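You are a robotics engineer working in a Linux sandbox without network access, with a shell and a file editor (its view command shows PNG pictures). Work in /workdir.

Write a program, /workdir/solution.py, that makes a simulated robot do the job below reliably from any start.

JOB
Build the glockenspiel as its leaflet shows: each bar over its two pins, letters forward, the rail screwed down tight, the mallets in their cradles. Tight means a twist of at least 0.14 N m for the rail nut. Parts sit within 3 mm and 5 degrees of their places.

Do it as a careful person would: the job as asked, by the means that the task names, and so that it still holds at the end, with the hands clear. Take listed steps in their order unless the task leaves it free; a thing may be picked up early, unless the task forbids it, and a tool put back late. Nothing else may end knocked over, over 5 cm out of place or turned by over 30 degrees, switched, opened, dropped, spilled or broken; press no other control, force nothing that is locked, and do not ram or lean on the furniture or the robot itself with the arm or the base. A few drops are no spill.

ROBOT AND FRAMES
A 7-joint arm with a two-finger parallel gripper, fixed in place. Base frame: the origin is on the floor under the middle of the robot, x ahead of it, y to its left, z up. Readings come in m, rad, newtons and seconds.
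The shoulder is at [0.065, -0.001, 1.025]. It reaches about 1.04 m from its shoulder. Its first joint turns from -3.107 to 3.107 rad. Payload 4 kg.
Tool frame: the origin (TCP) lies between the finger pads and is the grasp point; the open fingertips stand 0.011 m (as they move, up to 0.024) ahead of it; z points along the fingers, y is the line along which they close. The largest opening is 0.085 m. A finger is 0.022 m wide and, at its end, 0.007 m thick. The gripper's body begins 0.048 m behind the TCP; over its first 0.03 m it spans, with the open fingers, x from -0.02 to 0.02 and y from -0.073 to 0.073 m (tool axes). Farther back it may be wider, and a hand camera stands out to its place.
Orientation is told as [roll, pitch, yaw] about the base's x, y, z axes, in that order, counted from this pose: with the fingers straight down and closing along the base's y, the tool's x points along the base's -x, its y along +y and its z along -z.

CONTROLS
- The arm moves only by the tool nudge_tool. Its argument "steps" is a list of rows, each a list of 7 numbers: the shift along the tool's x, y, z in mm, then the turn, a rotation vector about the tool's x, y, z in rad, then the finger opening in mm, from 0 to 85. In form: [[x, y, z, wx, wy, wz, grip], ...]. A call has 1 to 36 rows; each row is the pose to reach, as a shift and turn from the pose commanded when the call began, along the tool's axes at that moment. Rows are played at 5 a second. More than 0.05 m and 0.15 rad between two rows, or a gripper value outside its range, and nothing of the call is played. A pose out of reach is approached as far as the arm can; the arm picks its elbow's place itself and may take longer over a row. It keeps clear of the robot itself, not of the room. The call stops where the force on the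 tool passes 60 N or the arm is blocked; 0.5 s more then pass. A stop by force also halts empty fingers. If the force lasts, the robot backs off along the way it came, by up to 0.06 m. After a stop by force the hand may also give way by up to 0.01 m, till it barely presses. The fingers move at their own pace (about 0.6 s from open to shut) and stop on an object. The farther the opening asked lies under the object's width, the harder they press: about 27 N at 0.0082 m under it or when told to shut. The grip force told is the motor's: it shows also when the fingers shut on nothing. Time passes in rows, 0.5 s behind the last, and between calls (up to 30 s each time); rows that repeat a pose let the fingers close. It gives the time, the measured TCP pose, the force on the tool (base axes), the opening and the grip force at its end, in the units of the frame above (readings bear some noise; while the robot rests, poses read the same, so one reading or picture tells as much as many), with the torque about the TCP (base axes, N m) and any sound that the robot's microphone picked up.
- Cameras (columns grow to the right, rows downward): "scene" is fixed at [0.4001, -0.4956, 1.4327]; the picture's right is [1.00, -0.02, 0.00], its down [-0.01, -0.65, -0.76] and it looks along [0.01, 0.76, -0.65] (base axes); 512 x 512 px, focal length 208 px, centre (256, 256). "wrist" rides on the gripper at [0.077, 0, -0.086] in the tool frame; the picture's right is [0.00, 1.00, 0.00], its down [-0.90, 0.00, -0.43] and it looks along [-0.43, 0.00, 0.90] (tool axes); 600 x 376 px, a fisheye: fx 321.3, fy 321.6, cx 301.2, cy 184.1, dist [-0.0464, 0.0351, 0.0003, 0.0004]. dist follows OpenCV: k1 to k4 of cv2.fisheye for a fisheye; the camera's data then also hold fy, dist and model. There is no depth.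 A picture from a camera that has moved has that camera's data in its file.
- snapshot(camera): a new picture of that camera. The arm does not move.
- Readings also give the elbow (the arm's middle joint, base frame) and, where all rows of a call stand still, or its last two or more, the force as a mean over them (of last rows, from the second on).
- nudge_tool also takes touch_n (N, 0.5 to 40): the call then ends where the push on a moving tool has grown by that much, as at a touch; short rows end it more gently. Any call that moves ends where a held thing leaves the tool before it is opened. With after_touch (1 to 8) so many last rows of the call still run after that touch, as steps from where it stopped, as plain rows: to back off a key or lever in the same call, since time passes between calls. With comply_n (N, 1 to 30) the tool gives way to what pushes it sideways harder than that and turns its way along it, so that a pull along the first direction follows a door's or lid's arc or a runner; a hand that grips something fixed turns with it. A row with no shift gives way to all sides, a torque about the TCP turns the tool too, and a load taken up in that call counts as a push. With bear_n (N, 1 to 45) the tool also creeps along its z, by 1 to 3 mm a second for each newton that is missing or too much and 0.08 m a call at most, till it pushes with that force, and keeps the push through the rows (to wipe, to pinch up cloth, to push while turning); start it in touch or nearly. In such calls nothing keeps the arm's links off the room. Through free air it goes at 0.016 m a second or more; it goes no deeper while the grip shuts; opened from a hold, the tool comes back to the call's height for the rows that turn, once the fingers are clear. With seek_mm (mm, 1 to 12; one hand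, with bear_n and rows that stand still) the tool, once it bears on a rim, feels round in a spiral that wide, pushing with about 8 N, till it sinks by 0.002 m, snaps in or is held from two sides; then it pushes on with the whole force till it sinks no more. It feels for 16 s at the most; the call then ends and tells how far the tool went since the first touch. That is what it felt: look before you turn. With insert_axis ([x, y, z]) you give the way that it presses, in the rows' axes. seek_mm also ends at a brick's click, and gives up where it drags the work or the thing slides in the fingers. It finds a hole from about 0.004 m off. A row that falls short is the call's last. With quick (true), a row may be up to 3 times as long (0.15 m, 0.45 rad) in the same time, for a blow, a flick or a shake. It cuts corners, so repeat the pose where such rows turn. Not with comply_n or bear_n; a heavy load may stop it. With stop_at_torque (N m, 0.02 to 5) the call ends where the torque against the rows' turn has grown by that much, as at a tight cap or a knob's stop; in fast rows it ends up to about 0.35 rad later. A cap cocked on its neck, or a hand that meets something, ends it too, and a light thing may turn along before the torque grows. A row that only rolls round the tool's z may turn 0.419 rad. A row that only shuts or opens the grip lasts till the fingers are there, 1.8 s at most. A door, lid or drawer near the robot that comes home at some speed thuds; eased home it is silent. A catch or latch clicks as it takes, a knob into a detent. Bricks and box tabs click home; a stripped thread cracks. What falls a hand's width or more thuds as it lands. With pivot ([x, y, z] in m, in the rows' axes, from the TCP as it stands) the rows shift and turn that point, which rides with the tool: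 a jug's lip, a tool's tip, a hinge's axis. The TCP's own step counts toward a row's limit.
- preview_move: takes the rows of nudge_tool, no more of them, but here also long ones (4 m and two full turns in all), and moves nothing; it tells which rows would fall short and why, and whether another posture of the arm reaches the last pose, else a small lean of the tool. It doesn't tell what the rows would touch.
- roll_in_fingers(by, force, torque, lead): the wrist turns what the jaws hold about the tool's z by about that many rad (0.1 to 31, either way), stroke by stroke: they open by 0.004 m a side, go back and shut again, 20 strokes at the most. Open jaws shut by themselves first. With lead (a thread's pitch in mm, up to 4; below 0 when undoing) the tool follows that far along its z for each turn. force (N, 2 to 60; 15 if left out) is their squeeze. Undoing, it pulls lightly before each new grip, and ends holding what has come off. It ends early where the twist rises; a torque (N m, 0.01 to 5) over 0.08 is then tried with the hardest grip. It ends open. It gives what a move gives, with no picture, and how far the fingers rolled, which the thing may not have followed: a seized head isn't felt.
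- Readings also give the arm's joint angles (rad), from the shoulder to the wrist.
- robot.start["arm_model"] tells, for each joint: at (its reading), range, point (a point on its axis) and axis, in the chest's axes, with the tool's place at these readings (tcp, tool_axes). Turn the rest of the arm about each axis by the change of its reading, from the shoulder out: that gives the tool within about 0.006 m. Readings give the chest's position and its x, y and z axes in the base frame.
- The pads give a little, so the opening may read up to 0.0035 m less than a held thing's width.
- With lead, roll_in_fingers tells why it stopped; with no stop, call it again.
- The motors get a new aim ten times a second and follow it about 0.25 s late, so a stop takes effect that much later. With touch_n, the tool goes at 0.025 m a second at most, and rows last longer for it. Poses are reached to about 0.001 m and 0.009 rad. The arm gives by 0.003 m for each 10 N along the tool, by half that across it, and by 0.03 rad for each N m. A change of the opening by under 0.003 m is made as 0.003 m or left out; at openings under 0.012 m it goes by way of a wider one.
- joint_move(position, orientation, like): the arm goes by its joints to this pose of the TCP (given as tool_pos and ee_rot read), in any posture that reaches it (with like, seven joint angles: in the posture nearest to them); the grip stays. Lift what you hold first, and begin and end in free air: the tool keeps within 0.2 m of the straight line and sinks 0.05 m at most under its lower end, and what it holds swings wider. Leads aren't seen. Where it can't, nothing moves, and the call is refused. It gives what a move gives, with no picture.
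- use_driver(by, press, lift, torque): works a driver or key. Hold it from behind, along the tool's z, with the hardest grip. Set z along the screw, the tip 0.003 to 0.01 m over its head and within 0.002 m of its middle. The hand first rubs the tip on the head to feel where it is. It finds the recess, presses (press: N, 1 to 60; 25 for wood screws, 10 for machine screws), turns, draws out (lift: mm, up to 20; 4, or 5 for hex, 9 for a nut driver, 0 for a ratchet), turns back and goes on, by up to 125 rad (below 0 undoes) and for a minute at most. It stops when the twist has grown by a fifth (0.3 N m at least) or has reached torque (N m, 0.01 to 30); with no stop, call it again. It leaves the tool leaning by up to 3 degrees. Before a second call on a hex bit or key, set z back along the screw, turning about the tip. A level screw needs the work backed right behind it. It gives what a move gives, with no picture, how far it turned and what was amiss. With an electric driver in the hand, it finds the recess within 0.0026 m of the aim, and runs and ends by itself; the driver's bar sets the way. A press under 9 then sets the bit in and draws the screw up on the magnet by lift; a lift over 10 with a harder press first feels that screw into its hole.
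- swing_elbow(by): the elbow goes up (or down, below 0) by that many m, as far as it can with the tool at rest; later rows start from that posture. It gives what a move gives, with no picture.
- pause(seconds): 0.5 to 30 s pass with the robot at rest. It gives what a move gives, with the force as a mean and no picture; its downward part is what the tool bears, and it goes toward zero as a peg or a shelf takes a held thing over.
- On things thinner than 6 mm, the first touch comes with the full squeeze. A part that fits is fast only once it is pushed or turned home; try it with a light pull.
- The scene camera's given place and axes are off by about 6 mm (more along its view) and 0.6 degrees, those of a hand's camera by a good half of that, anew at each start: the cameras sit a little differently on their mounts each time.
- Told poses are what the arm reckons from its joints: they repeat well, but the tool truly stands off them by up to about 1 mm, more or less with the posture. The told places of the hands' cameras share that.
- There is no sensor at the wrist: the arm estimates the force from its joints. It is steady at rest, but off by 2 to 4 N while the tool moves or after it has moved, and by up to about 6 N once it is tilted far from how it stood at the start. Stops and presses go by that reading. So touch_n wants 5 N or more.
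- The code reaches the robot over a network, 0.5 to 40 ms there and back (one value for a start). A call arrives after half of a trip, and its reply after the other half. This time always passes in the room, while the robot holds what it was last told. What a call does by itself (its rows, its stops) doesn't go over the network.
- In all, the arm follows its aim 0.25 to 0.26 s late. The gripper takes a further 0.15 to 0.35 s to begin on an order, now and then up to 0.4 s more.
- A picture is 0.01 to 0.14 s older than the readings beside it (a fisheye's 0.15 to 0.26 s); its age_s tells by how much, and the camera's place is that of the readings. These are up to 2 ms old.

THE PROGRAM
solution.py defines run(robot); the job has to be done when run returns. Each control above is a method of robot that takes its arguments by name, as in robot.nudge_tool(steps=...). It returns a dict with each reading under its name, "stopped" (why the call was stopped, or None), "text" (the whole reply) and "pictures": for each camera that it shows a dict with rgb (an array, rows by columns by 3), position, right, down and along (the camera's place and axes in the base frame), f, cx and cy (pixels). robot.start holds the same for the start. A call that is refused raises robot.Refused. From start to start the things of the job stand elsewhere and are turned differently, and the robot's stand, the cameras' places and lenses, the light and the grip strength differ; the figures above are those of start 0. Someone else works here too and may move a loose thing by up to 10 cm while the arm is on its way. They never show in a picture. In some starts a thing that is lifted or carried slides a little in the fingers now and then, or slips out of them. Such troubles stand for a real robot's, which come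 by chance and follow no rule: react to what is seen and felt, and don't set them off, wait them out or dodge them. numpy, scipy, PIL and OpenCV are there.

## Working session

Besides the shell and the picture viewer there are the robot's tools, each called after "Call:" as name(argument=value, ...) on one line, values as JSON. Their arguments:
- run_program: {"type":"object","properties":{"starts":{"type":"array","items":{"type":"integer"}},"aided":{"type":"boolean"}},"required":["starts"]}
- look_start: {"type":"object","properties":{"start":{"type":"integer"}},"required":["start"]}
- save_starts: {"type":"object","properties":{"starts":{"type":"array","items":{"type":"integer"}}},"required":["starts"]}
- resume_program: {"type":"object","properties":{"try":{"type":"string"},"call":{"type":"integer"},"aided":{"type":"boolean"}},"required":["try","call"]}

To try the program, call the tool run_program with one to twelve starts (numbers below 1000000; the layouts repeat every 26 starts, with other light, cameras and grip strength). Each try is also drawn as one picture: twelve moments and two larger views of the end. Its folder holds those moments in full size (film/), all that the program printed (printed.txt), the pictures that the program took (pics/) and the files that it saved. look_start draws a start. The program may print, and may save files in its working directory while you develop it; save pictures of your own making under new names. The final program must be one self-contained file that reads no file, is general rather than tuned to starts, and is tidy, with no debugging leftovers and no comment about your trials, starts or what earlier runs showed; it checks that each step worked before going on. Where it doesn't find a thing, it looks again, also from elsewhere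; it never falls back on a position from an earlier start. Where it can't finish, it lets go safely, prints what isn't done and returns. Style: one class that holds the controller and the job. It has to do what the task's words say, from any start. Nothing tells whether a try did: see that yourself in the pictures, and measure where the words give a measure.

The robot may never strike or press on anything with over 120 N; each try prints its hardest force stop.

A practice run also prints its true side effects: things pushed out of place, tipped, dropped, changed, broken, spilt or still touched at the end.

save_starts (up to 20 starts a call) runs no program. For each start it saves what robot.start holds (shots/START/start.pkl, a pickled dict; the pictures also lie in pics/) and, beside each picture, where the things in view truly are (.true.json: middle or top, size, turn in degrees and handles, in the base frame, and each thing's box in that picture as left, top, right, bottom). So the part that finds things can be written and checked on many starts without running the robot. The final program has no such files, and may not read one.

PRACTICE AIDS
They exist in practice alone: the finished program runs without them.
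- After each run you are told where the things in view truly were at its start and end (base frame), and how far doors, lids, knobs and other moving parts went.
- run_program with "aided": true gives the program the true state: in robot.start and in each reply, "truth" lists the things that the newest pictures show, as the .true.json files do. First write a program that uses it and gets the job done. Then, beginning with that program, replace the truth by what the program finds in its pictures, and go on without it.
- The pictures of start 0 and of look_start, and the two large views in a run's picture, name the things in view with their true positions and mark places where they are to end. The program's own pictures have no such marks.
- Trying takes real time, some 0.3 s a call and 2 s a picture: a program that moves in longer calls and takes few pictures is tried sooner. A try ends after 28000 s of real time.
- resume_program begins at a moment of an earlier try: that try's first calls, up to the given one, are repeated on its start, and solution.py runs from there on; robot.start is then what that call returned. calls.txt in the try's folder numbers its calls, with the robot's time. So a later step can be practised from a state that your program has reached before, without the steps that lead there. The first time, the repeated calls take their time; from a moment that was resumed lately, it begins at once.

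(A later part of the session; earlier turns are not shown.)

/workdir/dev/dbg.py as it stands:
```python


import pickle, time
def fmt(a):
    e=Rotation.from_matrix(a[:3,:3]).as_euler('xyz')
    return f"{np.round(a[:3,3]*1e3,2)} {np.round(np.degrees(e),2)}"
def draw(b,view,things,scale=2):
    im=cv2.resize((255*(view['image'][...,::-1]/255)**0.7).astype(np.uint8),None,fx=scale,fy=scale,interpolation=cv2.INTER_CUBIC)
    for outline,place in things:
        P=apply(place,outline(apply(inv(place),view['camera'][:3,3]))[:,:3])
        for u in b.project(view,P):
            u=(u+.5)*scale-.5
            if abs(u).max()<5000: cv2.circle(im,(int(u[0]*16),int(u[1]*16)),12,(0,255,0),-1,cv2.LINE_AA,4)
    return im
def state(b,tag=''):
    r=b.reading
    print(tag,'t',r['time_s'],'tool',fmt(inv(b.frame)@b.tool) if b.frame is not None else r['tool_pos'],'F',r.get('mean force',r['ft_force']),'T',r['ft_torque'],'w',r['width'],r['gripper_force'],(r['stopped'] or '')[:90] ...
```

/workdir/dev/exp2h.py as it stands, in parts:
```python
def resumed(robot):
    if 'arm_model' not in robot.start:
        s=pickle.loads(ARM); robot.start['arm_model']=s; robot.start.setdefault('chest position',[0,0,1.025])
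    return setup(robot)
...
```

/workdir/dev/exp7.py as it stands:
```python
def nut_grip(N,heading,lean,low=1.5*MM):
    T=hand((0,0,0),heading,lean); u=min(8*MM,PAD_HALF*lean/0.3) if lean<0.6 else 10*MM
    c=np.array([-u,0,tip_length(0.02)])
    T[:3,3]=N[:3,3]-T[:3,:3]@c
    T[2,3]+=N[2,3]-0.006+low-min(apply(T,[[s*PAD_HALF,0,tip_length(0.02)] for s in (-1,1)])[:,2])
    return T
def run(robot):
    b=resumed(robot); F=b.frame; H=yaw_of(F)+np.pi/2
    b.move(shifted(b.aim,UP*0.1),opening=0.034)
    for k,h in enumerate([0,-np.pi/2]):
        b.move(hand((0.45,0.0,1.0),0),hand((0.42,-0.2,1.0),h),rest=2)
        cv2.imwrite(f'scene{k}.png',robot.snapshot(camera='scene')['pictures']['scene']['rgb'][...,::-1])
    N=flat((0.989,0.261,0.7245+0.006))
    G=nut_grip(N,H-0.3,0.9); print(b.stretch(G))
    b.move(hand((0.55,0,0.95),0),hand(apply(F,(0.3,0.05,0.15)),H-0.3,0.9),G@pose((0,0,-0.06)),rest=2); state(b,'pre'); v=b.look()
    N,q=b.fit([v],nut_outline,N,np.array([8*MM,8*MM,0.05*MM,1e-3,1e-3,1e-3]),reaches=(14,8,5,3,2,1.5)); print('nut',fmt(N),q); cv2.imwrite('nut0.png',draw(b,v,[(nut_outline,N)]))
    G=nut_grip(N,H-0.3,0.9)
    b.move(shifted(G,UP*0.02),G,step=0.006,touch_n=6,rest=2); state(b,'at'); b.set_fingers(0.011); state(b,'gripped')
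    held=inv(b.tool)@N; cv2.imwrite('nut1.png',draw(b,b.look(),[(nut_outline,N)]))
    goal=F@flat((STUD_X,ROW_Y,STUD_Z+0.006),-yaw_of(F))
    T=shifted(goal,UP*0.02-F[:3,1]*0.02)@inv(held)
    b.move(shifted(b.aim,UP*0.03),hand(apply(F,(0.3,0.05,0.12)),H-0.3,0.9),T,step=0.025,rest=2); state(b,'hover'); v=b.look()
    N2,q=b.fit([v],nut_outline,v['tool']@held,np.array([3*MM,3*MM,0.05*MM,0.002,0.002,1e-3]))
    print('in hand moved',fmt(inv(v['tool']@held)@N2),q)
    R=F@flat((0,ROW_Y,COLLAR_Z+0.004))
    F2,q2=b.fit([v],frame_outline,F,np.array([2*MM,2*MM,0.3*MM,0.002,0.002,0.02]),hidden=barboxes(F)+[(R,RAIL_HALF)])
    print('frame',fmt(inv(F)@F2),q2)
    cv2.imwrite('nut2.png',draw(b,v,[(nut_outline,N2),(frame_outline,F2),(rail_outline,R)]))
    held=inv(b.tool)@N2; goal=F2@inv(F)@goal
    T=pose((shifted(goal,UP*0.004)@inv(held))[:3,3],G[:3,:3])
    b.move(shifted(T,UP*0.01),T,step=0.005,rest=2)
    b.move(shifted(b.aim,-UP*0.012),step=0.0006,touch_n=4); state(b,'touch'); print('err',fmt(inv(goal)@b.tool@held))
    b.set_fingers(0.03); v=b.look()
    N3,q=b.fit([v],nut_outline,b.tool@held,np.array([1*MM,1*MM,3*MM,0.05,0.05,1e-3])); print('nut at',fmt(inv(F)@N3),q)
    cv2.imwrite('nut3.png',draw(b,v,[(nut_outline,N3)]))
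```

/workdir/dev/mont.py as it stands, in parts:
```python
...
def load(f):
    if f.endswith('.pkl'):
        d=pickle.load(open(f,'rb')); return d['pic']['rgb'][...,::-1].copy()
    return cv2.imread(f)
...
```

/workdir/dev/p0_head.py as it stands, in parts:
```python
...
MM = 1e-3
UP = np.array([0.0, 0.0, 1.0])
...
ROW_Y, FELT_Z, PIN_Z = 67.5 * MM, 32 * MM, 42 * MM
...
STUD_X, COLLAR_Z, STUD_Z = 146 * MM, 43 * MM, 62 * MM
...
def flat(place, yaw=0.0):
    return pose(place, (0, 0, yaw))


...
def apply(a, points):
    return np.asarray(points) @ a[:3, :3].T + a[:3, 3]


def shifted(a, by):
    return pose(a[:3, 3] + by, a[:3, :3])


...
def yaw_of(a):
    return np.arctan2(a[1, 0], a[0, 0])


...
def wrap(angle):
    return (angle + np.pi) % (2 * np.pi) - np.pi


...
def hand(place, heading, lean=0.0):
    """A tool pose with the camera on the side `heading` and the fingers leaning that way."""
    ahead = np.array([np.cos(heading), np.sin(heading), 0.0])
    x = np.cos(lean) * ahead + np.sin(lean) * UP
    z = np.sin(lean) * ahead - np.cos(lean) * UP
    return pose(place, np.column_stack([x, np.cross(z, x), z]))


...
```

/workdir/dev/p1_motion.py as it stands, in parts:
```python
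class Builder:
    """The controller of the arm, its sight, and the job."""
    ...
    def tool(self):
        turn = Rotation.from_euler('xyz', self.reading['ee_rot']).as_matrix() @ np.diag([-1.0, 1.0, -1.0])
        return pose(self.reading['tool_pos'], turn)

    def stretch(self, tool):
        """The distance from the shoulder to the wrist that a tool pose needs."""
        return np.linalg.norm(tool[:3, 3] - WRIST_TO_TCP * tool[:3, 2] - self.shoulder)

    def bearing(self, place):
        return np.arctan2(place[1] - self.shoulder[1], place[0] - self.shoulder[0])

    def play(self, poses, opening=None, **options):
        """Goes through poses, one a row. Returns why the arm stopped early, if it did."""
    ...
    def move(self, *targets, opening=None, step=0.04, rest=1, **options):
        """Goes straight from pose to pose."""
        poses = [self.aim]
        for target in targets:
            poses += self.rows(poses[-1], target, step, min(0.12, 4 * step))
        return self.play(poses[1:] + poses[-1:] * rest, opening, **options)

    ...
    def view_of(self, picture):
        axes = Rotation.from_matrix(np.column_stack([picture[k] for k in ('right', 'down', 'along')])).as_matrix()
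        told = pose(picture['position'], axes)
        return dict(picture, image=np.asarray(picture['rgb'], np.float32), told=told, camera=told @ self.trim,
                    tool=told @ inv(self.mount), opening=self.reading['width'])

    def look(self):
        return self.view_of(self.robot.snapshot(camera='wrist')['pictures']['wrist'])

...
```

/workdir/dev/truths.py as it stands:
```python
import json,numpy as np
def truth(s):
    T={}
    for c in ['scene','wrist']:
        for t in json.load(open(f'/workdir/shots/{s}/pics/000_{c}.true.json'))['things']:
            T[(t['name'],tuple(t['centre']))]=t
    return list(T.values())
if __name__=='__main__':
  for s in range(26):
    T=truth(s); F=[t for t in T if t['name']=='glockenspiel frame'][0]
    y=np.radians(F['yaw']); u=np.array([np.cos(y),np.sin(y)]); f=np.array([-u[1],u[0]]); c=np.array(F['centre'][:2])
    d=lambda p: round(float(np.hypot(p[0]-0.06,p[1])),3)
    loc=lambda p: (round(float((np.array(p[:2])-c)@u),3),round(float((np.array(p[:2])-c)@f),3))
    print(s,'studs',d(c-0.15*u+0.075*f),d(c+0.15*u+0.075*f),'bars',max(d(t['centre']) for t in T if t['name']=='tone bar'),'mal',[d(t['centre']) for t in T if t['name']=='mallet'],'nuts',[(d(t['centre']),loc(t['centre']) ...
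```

View /workdir/v/a.png

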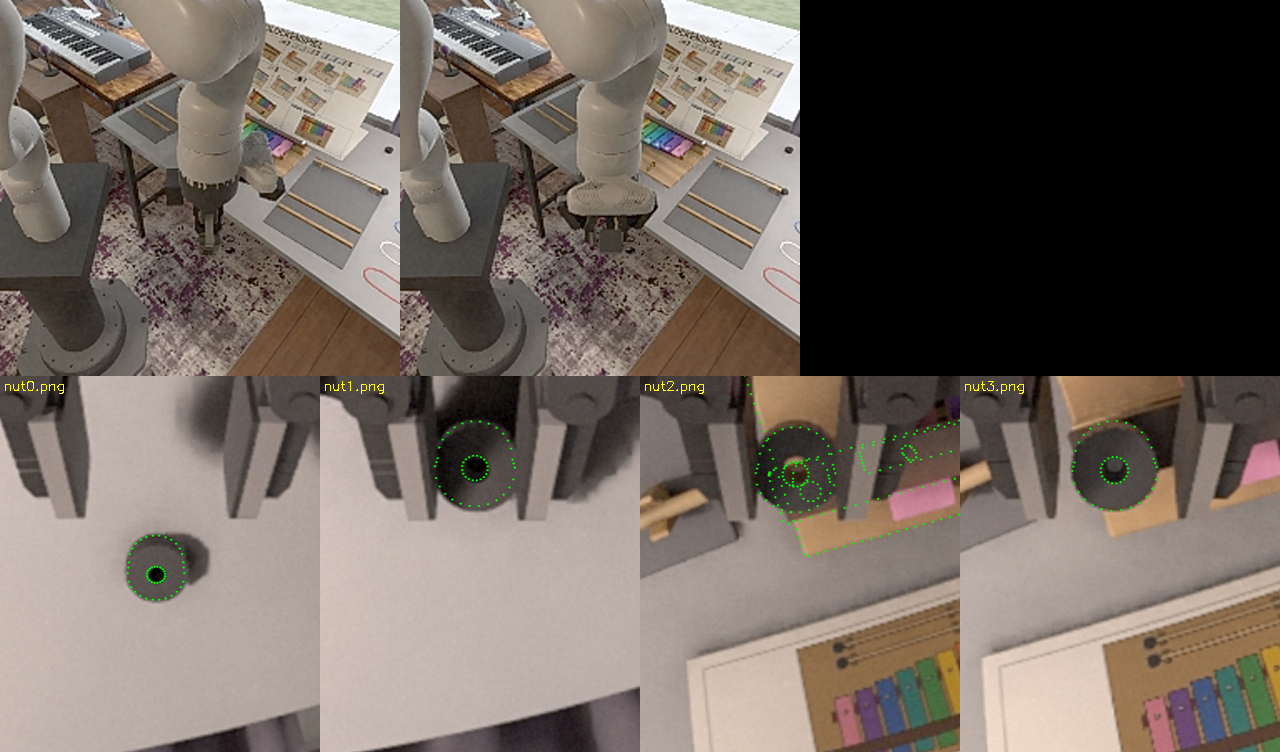

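```bash
cd /workdir/dev && tail -2 ../runs/013_start0/calls.txt; python3 - <<'EOF'
s=open('exp7.py').read(); open('exp7h.py','w').write(s[:s.index('def run(')])
EOF
cat > exp8.py <<'EOF'
def run(robot):
    b=resumed(robot); F=b.frame; H=yaw_of(F)+np.pi/2
    def tr():
        r=robot.snapshot(camera='wrist')
        return [(t['centre'],t['yaw']) for t in r.get('truth',[]) if 'nut' in t['name'] or 'frame' in t['name']]
    S=apply(F,(STUD_X-0.5*MM,ROW_Y-0.2*MM,0.057)); N=flat(S); az=b.bearing(S); lean=0.44; half=0.75
    G=lambda a: nut_grip(N,az+a,lean,2*MM)
    b.move(shifted(b.aim,UP*0.03),shifted(G(half),UP*0.03),opening=0.03); b.move(G(half),step=0.006,touch_n=6); state(b,'at')
    for k in range(30):
        b.play([b.aim],0.011); t0=b.reading['ft_torque'][2]; g=b.reading['gripper_force']; w=b.reading['width']
        why=b.play([G(a) for a in np.linspace(half,-half,13)[1:]],stop_at_torque=0.22 if k>3 else 3); t1=b.reading['ft_torque'][2]; f=b.reading['ft_force']
        a=wrap(np.arctan2(b.tool[1,0],b.tool[0,0])-az)
        b.play([b.aim],0.027); t2=b.reading['ft_torque'][2]; w2=b.reading['width']
        b.play([G(x) for x in np.linspace(a,half,13)[1:]]); t3=b.reading['ft_torque'][2]
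        print(k,b.reading['time_s'],'grip',w,g,w2,'end',round(a,2),'tz',t0,t1,t2,t3,f,(why or '')[:60],tr())
    cv2.imwrite('nut3.png',draw(b,b.look(),[]))
EOF
cat p0_head.py p1_motion.py dbg.py arm.py exp0.py exp2h.py exp7h.py exp8.py > ../solution.py
```

```text
185 612.3 s nudge_tool
186 612.4 s snapshot
```

Call:
resume_program(try="013_start0", call=185, aided=true)

```text
start 0: the program ran to its end; ended at 862 s after 153 calls; force stops 0; side effects: none; picture: runs/014_start0/film.png
truly, at the start (base frame, m): glockenspiel frame middle [0.569, 0.305, 0.756], turned -45.0 degrees; tone bar middle [0.301, 0.427, 0.742], turned -46.0 degrees; tone bar middle [0.763, -0.037, 0.742], turned -41.0 degrees; tone bar middle [0.645, 0.065, 0.742], turned -41.0 degrees; tone bar middle [0.229, 0.502, 0.742], turned -46.0 degrees; tone bar middle [0.684, 0.031, 0.742], turned -41.0 degrees; tone bar middle [0.337, 0.389, 0.742], turned -46.0 degrees; tone bar middle [0.724, -0.003, 0.742], turned -41.0 degrees; tone bar middle [0.265, 0.465, 0.742], turned -46.0 degrees; keeper rail middle [0.43, 0.184, 0.729], turned -48.0 degrees; mallet middle [0.416, 0.568, 0.744], turned -46.0 degrees; mallet middle [0.825, 0.148, 0.744], turned -41.0 degrees; rail nut middle [0.323, 0.537, 0.736], turned -44.0 degrees; c six piano key middle [0.086, 0.676, 0.794], turned to -0.0 degrees (shut 0.0, open 3.0); b five piano key middle [0.064, 0.684, 0.794], turned to -0.0 degrees (shut 0.0, open 3.0); a five piano key middle [0.047, 0.702, 0.794], turned to -0.0 degrees (shut 0.0, open 3.0)
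truly, at the end (base frame, m): glockenspiel frame middle [0.567, 0.304, 0.756], turned -46.0 degrees; tone bar middle [0.509, 0.399, 0.759], turned -46.0 degrees; tone bar middle [0.533, 0.378, 0.759], turned -46.0 degrees; tone bar middle [0.556, 0.358, 0.759], turned -45.0 degrees; tone bar middle [0.579, 0.337, 0.759], turned -46.0 degrees; tone bar middle [0.602, 0.316, 0.759], turned -46.0 degrees; tone bar middle [0.624, 0.295, 0.759], turned -46.0 degrees; tone bar middle [0.648, 0.275, 0.759], turned -46.0 degrees; tone bar middle [0.67, 0.253, 0.759], turned -46.0 degrees; keeper rail middle [0.614, 0.351, 0.772], turned -46.0 degrees; mallet middle [0.416, 0.568, 0.744], turned -46.0 degrees; mallet middle [0.825, 0.148, 0.744], turned -41.0 degrees; rail nut middle [0.513, 0.455, 0.782], turned 107.0 degrees; rail nut middle [0.717, 0.246, 0.782], turned 95.0 degrees; glockenspiel leaflet middle [0.75, 0.455, 0.858], turned -43.0 degrees; parts rest middle [0.743, 0.06, 0.738], turned -41.0 degrees
truly, parts that move: c six piano key turns from 0 (shut) to 3 (open) degrees: -0 at the start, -0 to -0 on the way, -0 at the end; b five piano key turns from 0 (shut) to 3 (open) degrees: -0 at the start, -0 to -0 on the way, -0 at the end; a five piano key turns from 0 (shut) to 3 (open) degrees: -0 at the start, -0 to -0 on the way, -0 at the end
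 ([0.513, 0.456, 0.782], 107.0), ([0.717, 0.247, 0.784], 160.0)]
18 774.8 grip 0.0203 24.2 0.0268 end -0.75 tz -0.08 -0.29 -0.28 -0.14 [-0.6, -2.4, 3.2]  [([0.567, 0.304, 0.756], -46.0), ([0.513, 0.456, 0.782], 107.0), ([0.717, 0.247, 0.784], 70.0)]
19 782.9 grip 0.0208 24.9 0.0268 end -0.75 tz 0.02 -0.24 -0.26 -0.02 [-1.5, -1.1, 2.9]  [([0.567, 0.304, 0.756], -46.0), ([0.513, 0.455, 0.782], 107.0), ([0.717, 0.247, 0.784], -20.0)]
20 791.5 grip 0.0208 24.5 0.0268 end -0.75 tz 0.04 -0.23 -0.27 0.06 [1.0, -2.1, 2.5]  [([0.567, 0.304, 0.756], -46.0), ([0.513, 0.455, 0.782], 107.0), ([0.717, 0.247, 0.783], -111.0)]
21 800.0 grip 0.0208 23.7 0.0268 end -0.75 tz 0.1 -0.26 -0.25 0.12 [-0.9, -3.5, 2.3]  [([0.567, 0.304, 0.756], -46.0), ([0.513, 0.455, 0.782], 107.0), ([0.717, 0.247, 0.783], 159.0)]
22 808.1 grip 0.0208 24.8 0.0268 end -0.75 tz 0.07 -0.26 -0.32 0.11 [0.6, -2.6, 2.2]  [([0.567, 0.304, 0.756], -46.0), ([0.513, 0.455, 0.782], 107.0), ([0.717, 0.247, 0.783], 70.0)]
23 816.4 grip 0.0208 23.9 0.0268 end -0.75 tz 0.05 -0.23 -0.27 -0.08 [0.4, -2.6, 2.9]  [([0.567, 0.304, 0.756], -46.0), ([0.513, 0.455, 0.782], 107.0), ([0.717, 0.247, 0.783], -20.0)]
24 824.6 grip 0.0203 24.1 0.0268 end -0.75 tz 0.05 -0.14 -0.19 0.01 [0.0, -2.4, 3.8]  [([0.567, 0.304, 0.756], -46.0), ([0.513, 0.455, 0.782], 107.0), ([0.717, 0.247, 0.782], -111.0)]
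25 833.0 grip 0.0208 24.4 0.0268 end -0.75 tz 0.1 -0.28 -0.3 -0.15 [0.4, -1.5, 3.3]  [([0.567, 0.304, 0.756], -46.0), ([0.513, 0.455, 0.782], 107.0), ([0.717, 0.247, 0.782], 160.0)]
26 841.9 grip 0.0208 25.1 0.0268 end -0.2 tz -0.16 -0.42 -0.27 -0.05 [0.9, 1.2, 2.9] stopped in row 9: the torque grew by the amount asked; the c [([0.567, 0.304, 0.756], -46.0), ([0.513, 0.456, 0.782], 107.0), ([0.717, 0.247, 0.782], 100.0)]
27 848.4 grip 0.0213 26.1 0.0268 end 0.47 tz -0.09 -0.03 0.01 -0.09 [2.7, 3.5, 3.1] stopped in row 4: the torque grew by the amount asked; the c [([0.567, 0.304, 0.756], -46.0), ([0.513, 0.455, 0.782], 107.0), ([0.717, 0.247, 0.782], 95.0)]
28 854.8 grip 0.0216 26.5 0.0268 end 0.47 tz -0.11 -0.16 -0.2 -0.07 [1.4, 2.3, 3.9] stopped in row 4: the torque grew by the amount asked; the c [([0.567, 0.304, 0.756], -46.0), ([0.513, 0.455, 0.782], 107.0), ([0.717, 0.247, 0.782], 95.0)]
29 861.5 grip 0.0216 26.5 0.0268 end 0.43 tz -0.09 0.14 -0.12 -0.14 [3.6, 2.4, 2.0] stopped in row 5: the torque grew by the amount asked; the c [([0.567, 0.304, 0.756], -46.0), ([0.513, 0.455, 0.782], 107.0), ([0.717, 0.246, 0.782], 95.0)]
```

```bash
cd /workdir; head -17 runs/014_start0/printed.txt | cut -c1-260
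```

```text
at t 616.6 tool [146.92  63.9   79.9 ] [179.94 -25.32 109.15] F [3.2, 2.0, 2.7] T [-0.51, 0.48, 0.03] w 0.0296 0.0  []
0 625.0 grip 0.0208 24.5 0.0268 end -0.75 tz -0.04 -0.24 -0.13 0.06 [-2.0, 1.2, 3.0]  [([0.568, 0.304, 0.756], -45.0), ([0.513, 0.455, 0.782], 107.0), ([0.718, 0.247, 0.788], 26.0)]
1 633.2 grip 0.0213 25.3 0.0268 end -0.76 tz 0.04 -0.37 -0.31 -0.01 [0.8, -1.6, 3.2]  [([0.568, 0.304, 0.756], -45.0), ([0.514, 0.455, 0.782], 107.0), ([0.718, 0.247, 0.787], -62.0)]
2 641.5 grip 0.0213 25.5 0.0273 end -0.75 tz 0.03 -0.12 -0.14 -0.1 [0.0, -2.2, 2.9]  [([0.568, 0.304, 0.756], -45.0), ([0.514, 0.455, 0.782], 107.0), ([0.718, 0.247, 0.787], -149.0)]
3 649.6 grip 0.0216 25.3 0.0276 end -0.75 tz -0.01 -0.22 -0.29 -0.04 [1.5, -1.6, 3.7]  [([0.568, 0.304, 0.756], -46.0), ([0.514, 0.455, 0.782], 107.0), ([0.718, 0.247, 0.787], 123.0)]
4 658.5 grip 0.0216 26.5 0.0268 end -0.76 tz -0.03 -0.01 -0.02 0.01 [0.9, -1.0, 3.2] stopped in row 12: the torque grew by the amount asked; the  [([0.567, 0.303, 0.756], -46.0), ([0.514, 0.455, 0.782], 107.0), ([0.718, 0.246, 0.787], 36.0)]
5 666.9 grip 0.0221 26.7 0.0268 end -0.76 tz -0.06 -0.25 -0.19 0.09 [2.3, -2.7, 2.8] fell short [([0.567, 0.303, 0.756], -46.0), ([0.514, 0.455, 0.782], 107.0), ([0.718, 0.246, 0.786], -52.0)]
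6 675.5 grip 0.0221 26.7 0.0268 end -0.75 tz -0.05 -0.08 -0.22 -0.03 [-1.1, -2.7, 3.3] fell short [([0.568, 0.304, 0.756], -46.0), ([0.513, 0.455, 0.782], 107.0), ([0.718, 0.247, 0.786], -127.0)]
7 684.0 grip 0.0213 25.3 0.0268 end -0.75 tz -0.07 -0.1 -0.08 -0.01 [5.0, -4.2, 3.0] fell short [([0.567, 0.305, 0.756], -45.0), ([0.512, 0.456, 0.782], 107.0), ([0.718, 0.248, 0.786], -139.0)]
8 692.6 grip 0.0221 26.7 0.0268 end -0.76 tz -0.01 -0.27 -0.31 -0.13 [2.4, -0.1, 6.5]  [([0.567, 0.304, 0.756], -45.0), ([0.512, 0.456, 0.782], 107.0), ([0.717, 0.247, 0.786], 135.0)]
9 700.7 grip 0.0221 26.6 0.0268 end -0.75 tz -0.03 -0.17 -0.22 -0.21 [-0.3, -1.9, 3.2]  [([0.567, 0.304, 0.756], -45.0), ([0.512, 0.456, 0.782], 107.0), ([0.717, 0.247, 0.786], 48.0)]
10 709.4 grip 0.0216 26.8 0.0268 end -0.75 tz -0.16 -0.25 -0.29 -0.08 [-0.9, -0.5, 2.6]  [([0.567, 0.304, 0.756], -46.0), ([0.513, 0.456, 0.782], 107.0), ([0.717, 0.247, 0.786], -38.0)]
11 717.6 grip 0.0216 26.5 0.0273 end -0.75 tz -0.06 -0.31 -0.32 -0.07 [-0.7, -0.4, 3.3]  [([0.567, 0.304, 0.756], -45.0), ([0.513, 0.456, 0.782], 107.0), ([0.717, 0.247, 0.785], -122.0)]
12 724.9 grip 0.0208 22.4 0.0268 end 0.19 tz -0.16 -0.15 -0.19 0.02 [0.0, 1.9, 2.9] stopped in row 5: the torque grew by the amount asked; the c [([0.567, 0.304, 0.756], -45.0), ([0.513, 0.456, 0.782], 107.0), ([0.717, 0.247, 0.785], -150.0)]
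13 733.1 grip 0.0216 26.2 0.0273 end -0.75 tz -0.06 -0.15 -0.25 -0.09 [0.5, -2.4, 3.4]  [([0.567, 0.304, 0.756], -46.0), ([0.513, 0.456, 0.782], 107.0), ([0.717, 0.247, 0.785], 121.0)]
14 741.5 grip 0.0216 25.3 0.0276 end -0.23 tz -0.14 -0.25 -0.24 -0.06 [0.9, 1.5, 3.0] stopped in row 9: the torque grew by the amount asked; the c [([0.567, 0.304, 0.756], -45.0), ([0.513, 0.456, 0.782], 107.0), ([0.717, 0.247, 0.785], 63.0)]
15 750.0 grip 0.0203 24.3 0.0276 end -0.75 tz -0.09 -0.11 -0.23 0.05 [-0.5, -2.1, 3.6]  [([0.567, 0.304, 0.756], -45.0), ([0.513, 0.456, 0.782], 107.0), ([0.717, 0.247, 0.785], -23.0)]
```

```bash
cd /workdir/dev
python3 - <<'EOF'
import pickle,numpy as np,json,sys
sys.path.insert(0,'.')
from truths import truth
for s in range(26):
    d=pickle.load(open(f'/workdir/shots/{s}/start.pkl','rb'))
    F=[t for t in truth(s) if t['name']=='glockenspiel frame'][0]; y=np.radians(F['yaw']); u=np.array([np.cos(y),np.sin(y)]); f=np.array([-u[1],u[0]]); sh=np.array([0.06,0])-F['centre'][:2]
    print(s,d['tool_pos'],d['ee_rot'],'shoulder in frame',np.round([sh@u,sh@f],3),'dperp',round(0.0675-sh@f,3)) if s<4 or 0.0675-sh@f>0.69 else None
EOF
cat > col1.py <<'EOF'
def run(robot):
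    b=Builder(robot); out=[]
    def keep(tag):
        r=robot.snapshot(camera='wrist'); v=b.view_of(r['pictures']['wrist']); del v['image']; v['tag']=tag; v['truth']=r.get('truth'); out.append(v); return r.get('truth')
    def cam_pose(eye,heading,lean):
        T=hand((0,0,0),heading,lean); return shifted(T,np.array(eye)-(T@b.mount)[:3,3])
    T=list(robot.start['truth'])
    for k,a in enumerate(np.radians([60,30,0])):
        P=hand(b.shoulder+[0.45*np.cos(a),0.45*np.sin(a),0.03],a,0.6)
        if k==0:
            e=Rotation.from_matrix(P[:3,:3]@np.diag([-1.,1,-1])).as_euler('xyz')
            b.reading=robot.joint_move(position=P[:3,3].tolist(),orientation=e.tolist(),like=[a,0.2,0,1.6,0,0.8,0]); b.aim=b.tool
        print(b.move(P,rest=2),b.reading['joint angles']); T+=keep('sweep')
    t=[t for t in T if t['name']=='glockenspiel frame'][0]
    F=flat((*t['centre'][:2],0.725),np.radians(t['yaw'])); H=yaw_of(F)+np.pi/2
    for x,y,z,dh,lean in [(0,-20,170,0,0.3),(0,-20,170,1.0,0.0),(0,-20,170,-1.2,0.0),(0,-130,170,0,0.85),(0,-30,240,0,0.1)]:
        P=cam_pose(apply(F,np.array([x,y,z+30])*MM),H+dh,lean); print('cal',round(b.stretch(P),3),b.move(P,rest=2),b.reading['joint angles']); keep('cal')
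    for x,y,z,lean in [(0,-170,300,0.44),(-330,-160,280,0.44),(-330,20,280,0.8),(0,-150,300,1.0),(330,-160,280,0.44),(330,0,280,0.85)]:
        eye=apply(F,np.array([x,y,z])*MM); h=(H+b.bearing(eye))/2 if lean>0.5 else H
        P=cam_pose(eye,h,lean)
        while b.stretch(P)>0.71: lean+=0.05; P=cam_pose(eye,h,lean)
        print('sur',round(b.stretch(P),3),b.move(P,rest=2),b.reading['joint angles']); keep('survey')
    pickle.dump(out,open('views.pkl','wb'))
EOF
cat p0_head.py p1_motion.py dbg.py col1.py > ../solution.py
```

```text
0 [0.1077, 0.4469, 1.0272] [0.0, 0.0, 0.0] shoulder in frame [-0.144 -0.576] dperp 0.643
1 [0.2438, 0.4029, 1.039] [0.002, 0.0, 0.0] shoulder in frame [-0.084 -0.615] dperp 0.683
2 [0.3508, 0.3408, 0.9956] [0.0, 0.0, 0.0] shoulder in frame [-0.018 -0.519] dperp 0.587
3 [0.538, 0.0766, 0.9964] [0.0, 0.0, 0.0] shoulder in frame [-0.034 -0.674] dperp 0.741
8 [0.1354, 0.4176, 1.0021] [-0.002, 0.0, 0.0] shoulder in frame [-0.162 -0.648] dperp 0.715
16 [0.3554, 0.2918, 1.0571] [0.002, 0.0, 0.001] shoulder in frame [-0.164 -0.671] dperp 0.739
24 [0.4695, 0.2739, 1.0689] [0.0, -0.002, -0.002] shoulder in frame [-0.016 -0.7  ] dperp 0.767
```

Call:
run_program(starts=[24], aided=true)

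```text
start 24: the program ran to its end; ended at 45 s after 29 calls; force stops 0; side effects: none; picture: runs/015_start24/film.png
truly, at the start (base frame, m): glockenspiel frame middle [0.591, 0.456, 0.756], turned -48.0 degrees; tone bar middle [0.291, 0.537, 0.742], turned -44.0 degrees; tone bar middle [0.803, 0.112, 0.742], turned -44.0 degrees; tone bar middle [0.69, 0.22, 0.742], turned -44.0 degrees; tone bar middle [0.216, 0.61, 0.742], turned -44.0 degrees; tone bar middle [0.727, 0.184, 0.742], turned -44.0 degrees; tone bar middle [0.329, 0.501, 0.742], turned -44.0 degrees; tone bar middle [0.765, 0.148, 0.742], turned -44.0 degrees; tone bar middle [0.254, 0.573, 0.742], turned -44.0 degrees; keeper rail middle [0.472, 0.305, 0.729], turned -51.0 degrees; mallet middle [0.4, 0.683, 0.744], turned -44.0 degrees; mallet middle [0.874, 0.294, 0.744], turned -44.0 degrees; rail nut middle [0.449, 0.368, 0.731], turned -1.0 degrees; rail nut middle [0.591, 0.139, 0.731], turned 59.0 degrees
truly, at the end (base frame, m): glockenspiel frame middle [0.591, 0.456, 0.756], turned -48.0 degrees; tone bar middle [0.291, 0.537, 0.742], turned -44.0 degrees; tone bar middle [0.803, 0.112, 0.742], turned -44.0 degrees; tone bar middle [0.69, 0.22, 0.742], turned -44.0 degrees; tone bar middle [0.216, 0.61, 0.742], turned -44.0 degrees; tone bar middle [0.727, 0.184, 0.742], turned -44.0 degrees; tone bar middle [0.329, 0.501, 0.742], turned -44.0 degrees; tone bar middle [0.765, 0.148, 0.742], turned -44.0 degrees; tone bar middle [0.254, 0.573, 0.742], turned -44.0 degrees; keeper rail middle [0.472, 0.305, 0.729], turned -51.0 degrees; mallet middle [0.4, 0.683, 0.744], turned -44.0 degrees; mallet middle [0.874, 0.294, 0.744], turned -44.0 degrees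; parts rest middle [0.788, 0.21, 0.738], turned -44.0 degrees; patch lead middle [0.949, 0.084, 0.728]; patch lead middle [1.009, 0.144, 0.728]; patch lead middle [0.888, 0.024, 0.728]
truly, parts that move: b five piano key turns from 0 (shut) to 3 (open) degrees: -0 at the start, -0 to -0 on the way, -0 at the end; c six piano key turns from 0 (shut) to 3 (open) degrees: -0 at the start, -0 to -0 on the way, -0 at the end; a sharp five piano key turns from 0 (shut) to 3 (open) degrees: -0 at the start, -0 to -0 on the way, -0 at the end
None [0.757, -0.014, -0.281, 2.03, -0.012, 0.522, 0.016]
None [0.49, -0.016, -0.03, 2.03, -0.003, 0.534, 0.009]
None [0.218, -0.024, 0.218, 2.037, 0.005, 0.531, 0.002]
cal 0.548 None [0.616, 0.81, -0.148, 1.468, 0.18, 0.583, -0.108]
cal 0.655 None [0.443, 1.026, -0.424, 0.937, 0.377, 1.248, 0.93]
cal 0.666 None [0.838, 1.011, 0.061, 0.89, -0.054, 1.244, -1.251]
cal 0.352 None [1.082, 0.848, 0.559, 2.197, 0.436, -0.773, -0.613]
cal 0.6 None [0.426, 0.817, -0.564, 1.223, 0.454, 1.124, -0.271]
sur 0.403 None [0.141, 0.464, -0.737, 1.995, 0.782, 0.452, -0.672]
sur 0.511 None [1.105, 0.681, -0.52, 1.611, 0.927, 0.792, -1.372]
sur 0.583 None [1.054, 0.913, -0.316, 1.318, 1.33, 0.408, -1.34]
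sur 0.326 None [0.169, 0.709, -0.726, 2.246, 2.749, 0.768, -2.485]
sur 0.532 None [-0.021, 0.656, -0.014, 1.538, 2.677, -0.672, -2.066]
sur 0.575 None [0.061, 0.906, -0.236, 1.349, 2.41, -0.138, -2.079]
```

```bash
cd /workdir; cat > dev/vm.py <<'EOF'
import sys,pickle,cv2,numpy as np
def tile(ims,cols):
    h=max(i.shape[0] for i in ims); w=max(i.shape[1] for i in ims)
    ims=[cv2.copyMakeBorder(i,0,h-i.shape[0],0,w-i.shape[1],0) for i in ims]
    while len(ims)%cols: ims.append(ims[0]*0)
    return np.vstack([np.hstack(ims[i:i+cols]) for i in range(0,len(ims),cols)])
if __name__=='__main__':
    V=pickle.load(open(sys.argv[1],'rb')); sc=float(sys.argv[2]); cols=int(sys.argv[3]); idx=list(map(int,sys.argv[4:])) or range(len(V))
    cv2.imwrite('/workdir/v/a.png',tile([cv2.resize(V[i]['rgb'][::-1,::-1,::-1],None,fx=sc,fy=sc,interpolation=cv2.INTER_AREA) for i in idx],cols))
EOF
python3 dev/vm.py runs/015_start24/views.pkl 0.6 4 0 1 2 3 4 6 8 9 10 11 12 13
```

```text
(no output)
```

View /workdir/v/a.png

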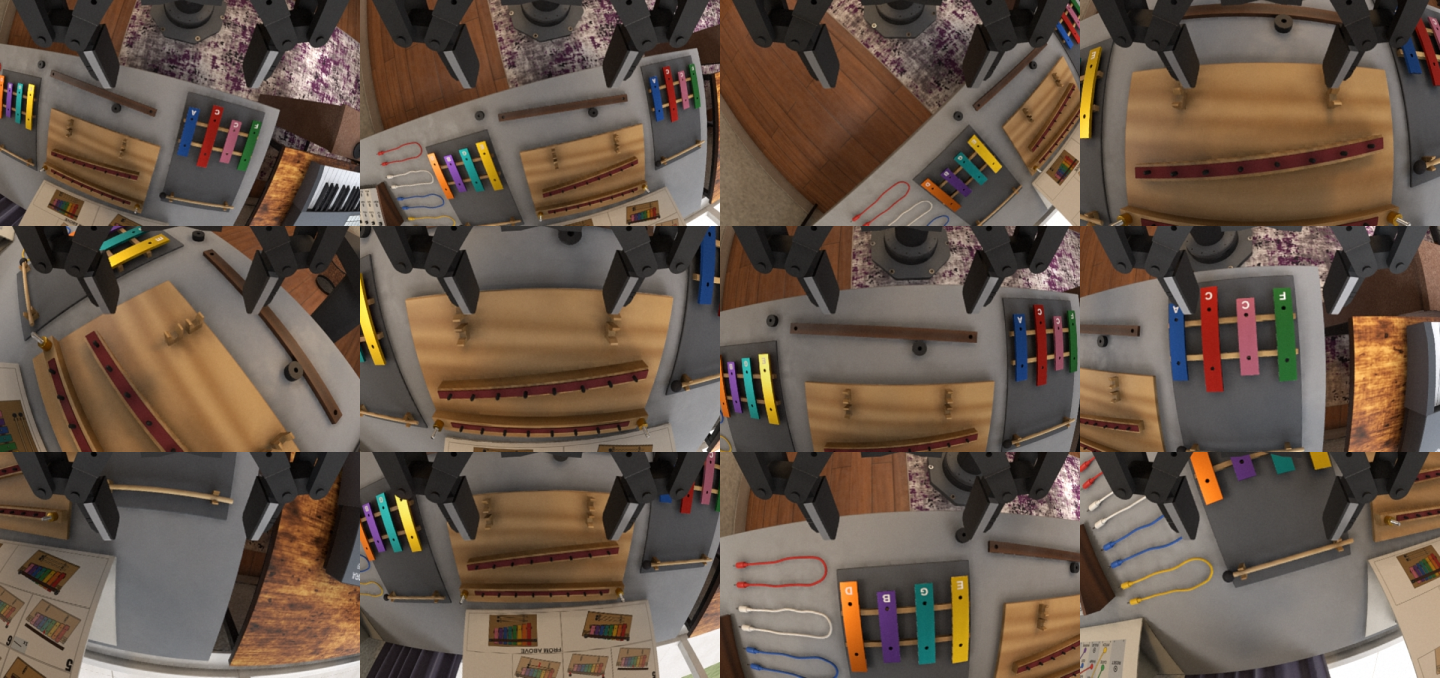

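```bash
cd /workdir/dev && sed -i 's/\[(0,-20,170,0,0.3),(0,-20,170,1.0,0.0),(0,-20,170,-1.2,0.0),(0,-130,170,0,0.85),(0,-30,240,0,0.1)\]/[(0,40,170,0,0.3),(-40,40,170,1.2,0.0),(40,40,170,-1.2,0.0),(0,-30,170,0,0.6),(0,60,240,0,0.1)]/; s/(0,-150,300,1.0)/(0,-60,300,0.8)/; s/(-330,20,280,0.8)/(-330,60,280,0.7)/; s/(330,0,280,0.85)/(330,60,280,0.75)/' col1.py && sed -i "s/print(b.move(P,rest=2),b.reading\['joint angles'\])/b.move(P,rest=2)/; s/print('cal',round(b.stretch(P),3),b.move(P,rest=2),b.reading\['joint angles'\])/b.move(P,rest=2)/; s/print('sur',round(b.stretch(P),3),b.move(P,rest=2),b.reading\['joint angles'\])/b.move(P,rest=2)/" col1.py && grep -n "print\|for x" col1.py; cat p0_head.py p1_motion.py dbg.py col1.py > ../solution.py
```

```text
16:    for x,y,z,dh,lean in [(0,40,170,0,0.3),(-40,40,170,1.2,0.0),(40,40,170,-1.2,0.0),(0,-30,170,0,0.6),(0,60,240,0,0.1)]:
18:    for x,y,z,lean in [(0,-170,300,0.44),(-330,-160,280,0.44),(-330,60,280,0.7),(0,-60,300,0.8),(330,-160,280,0.44),(330,60,280,0.75)]:
```

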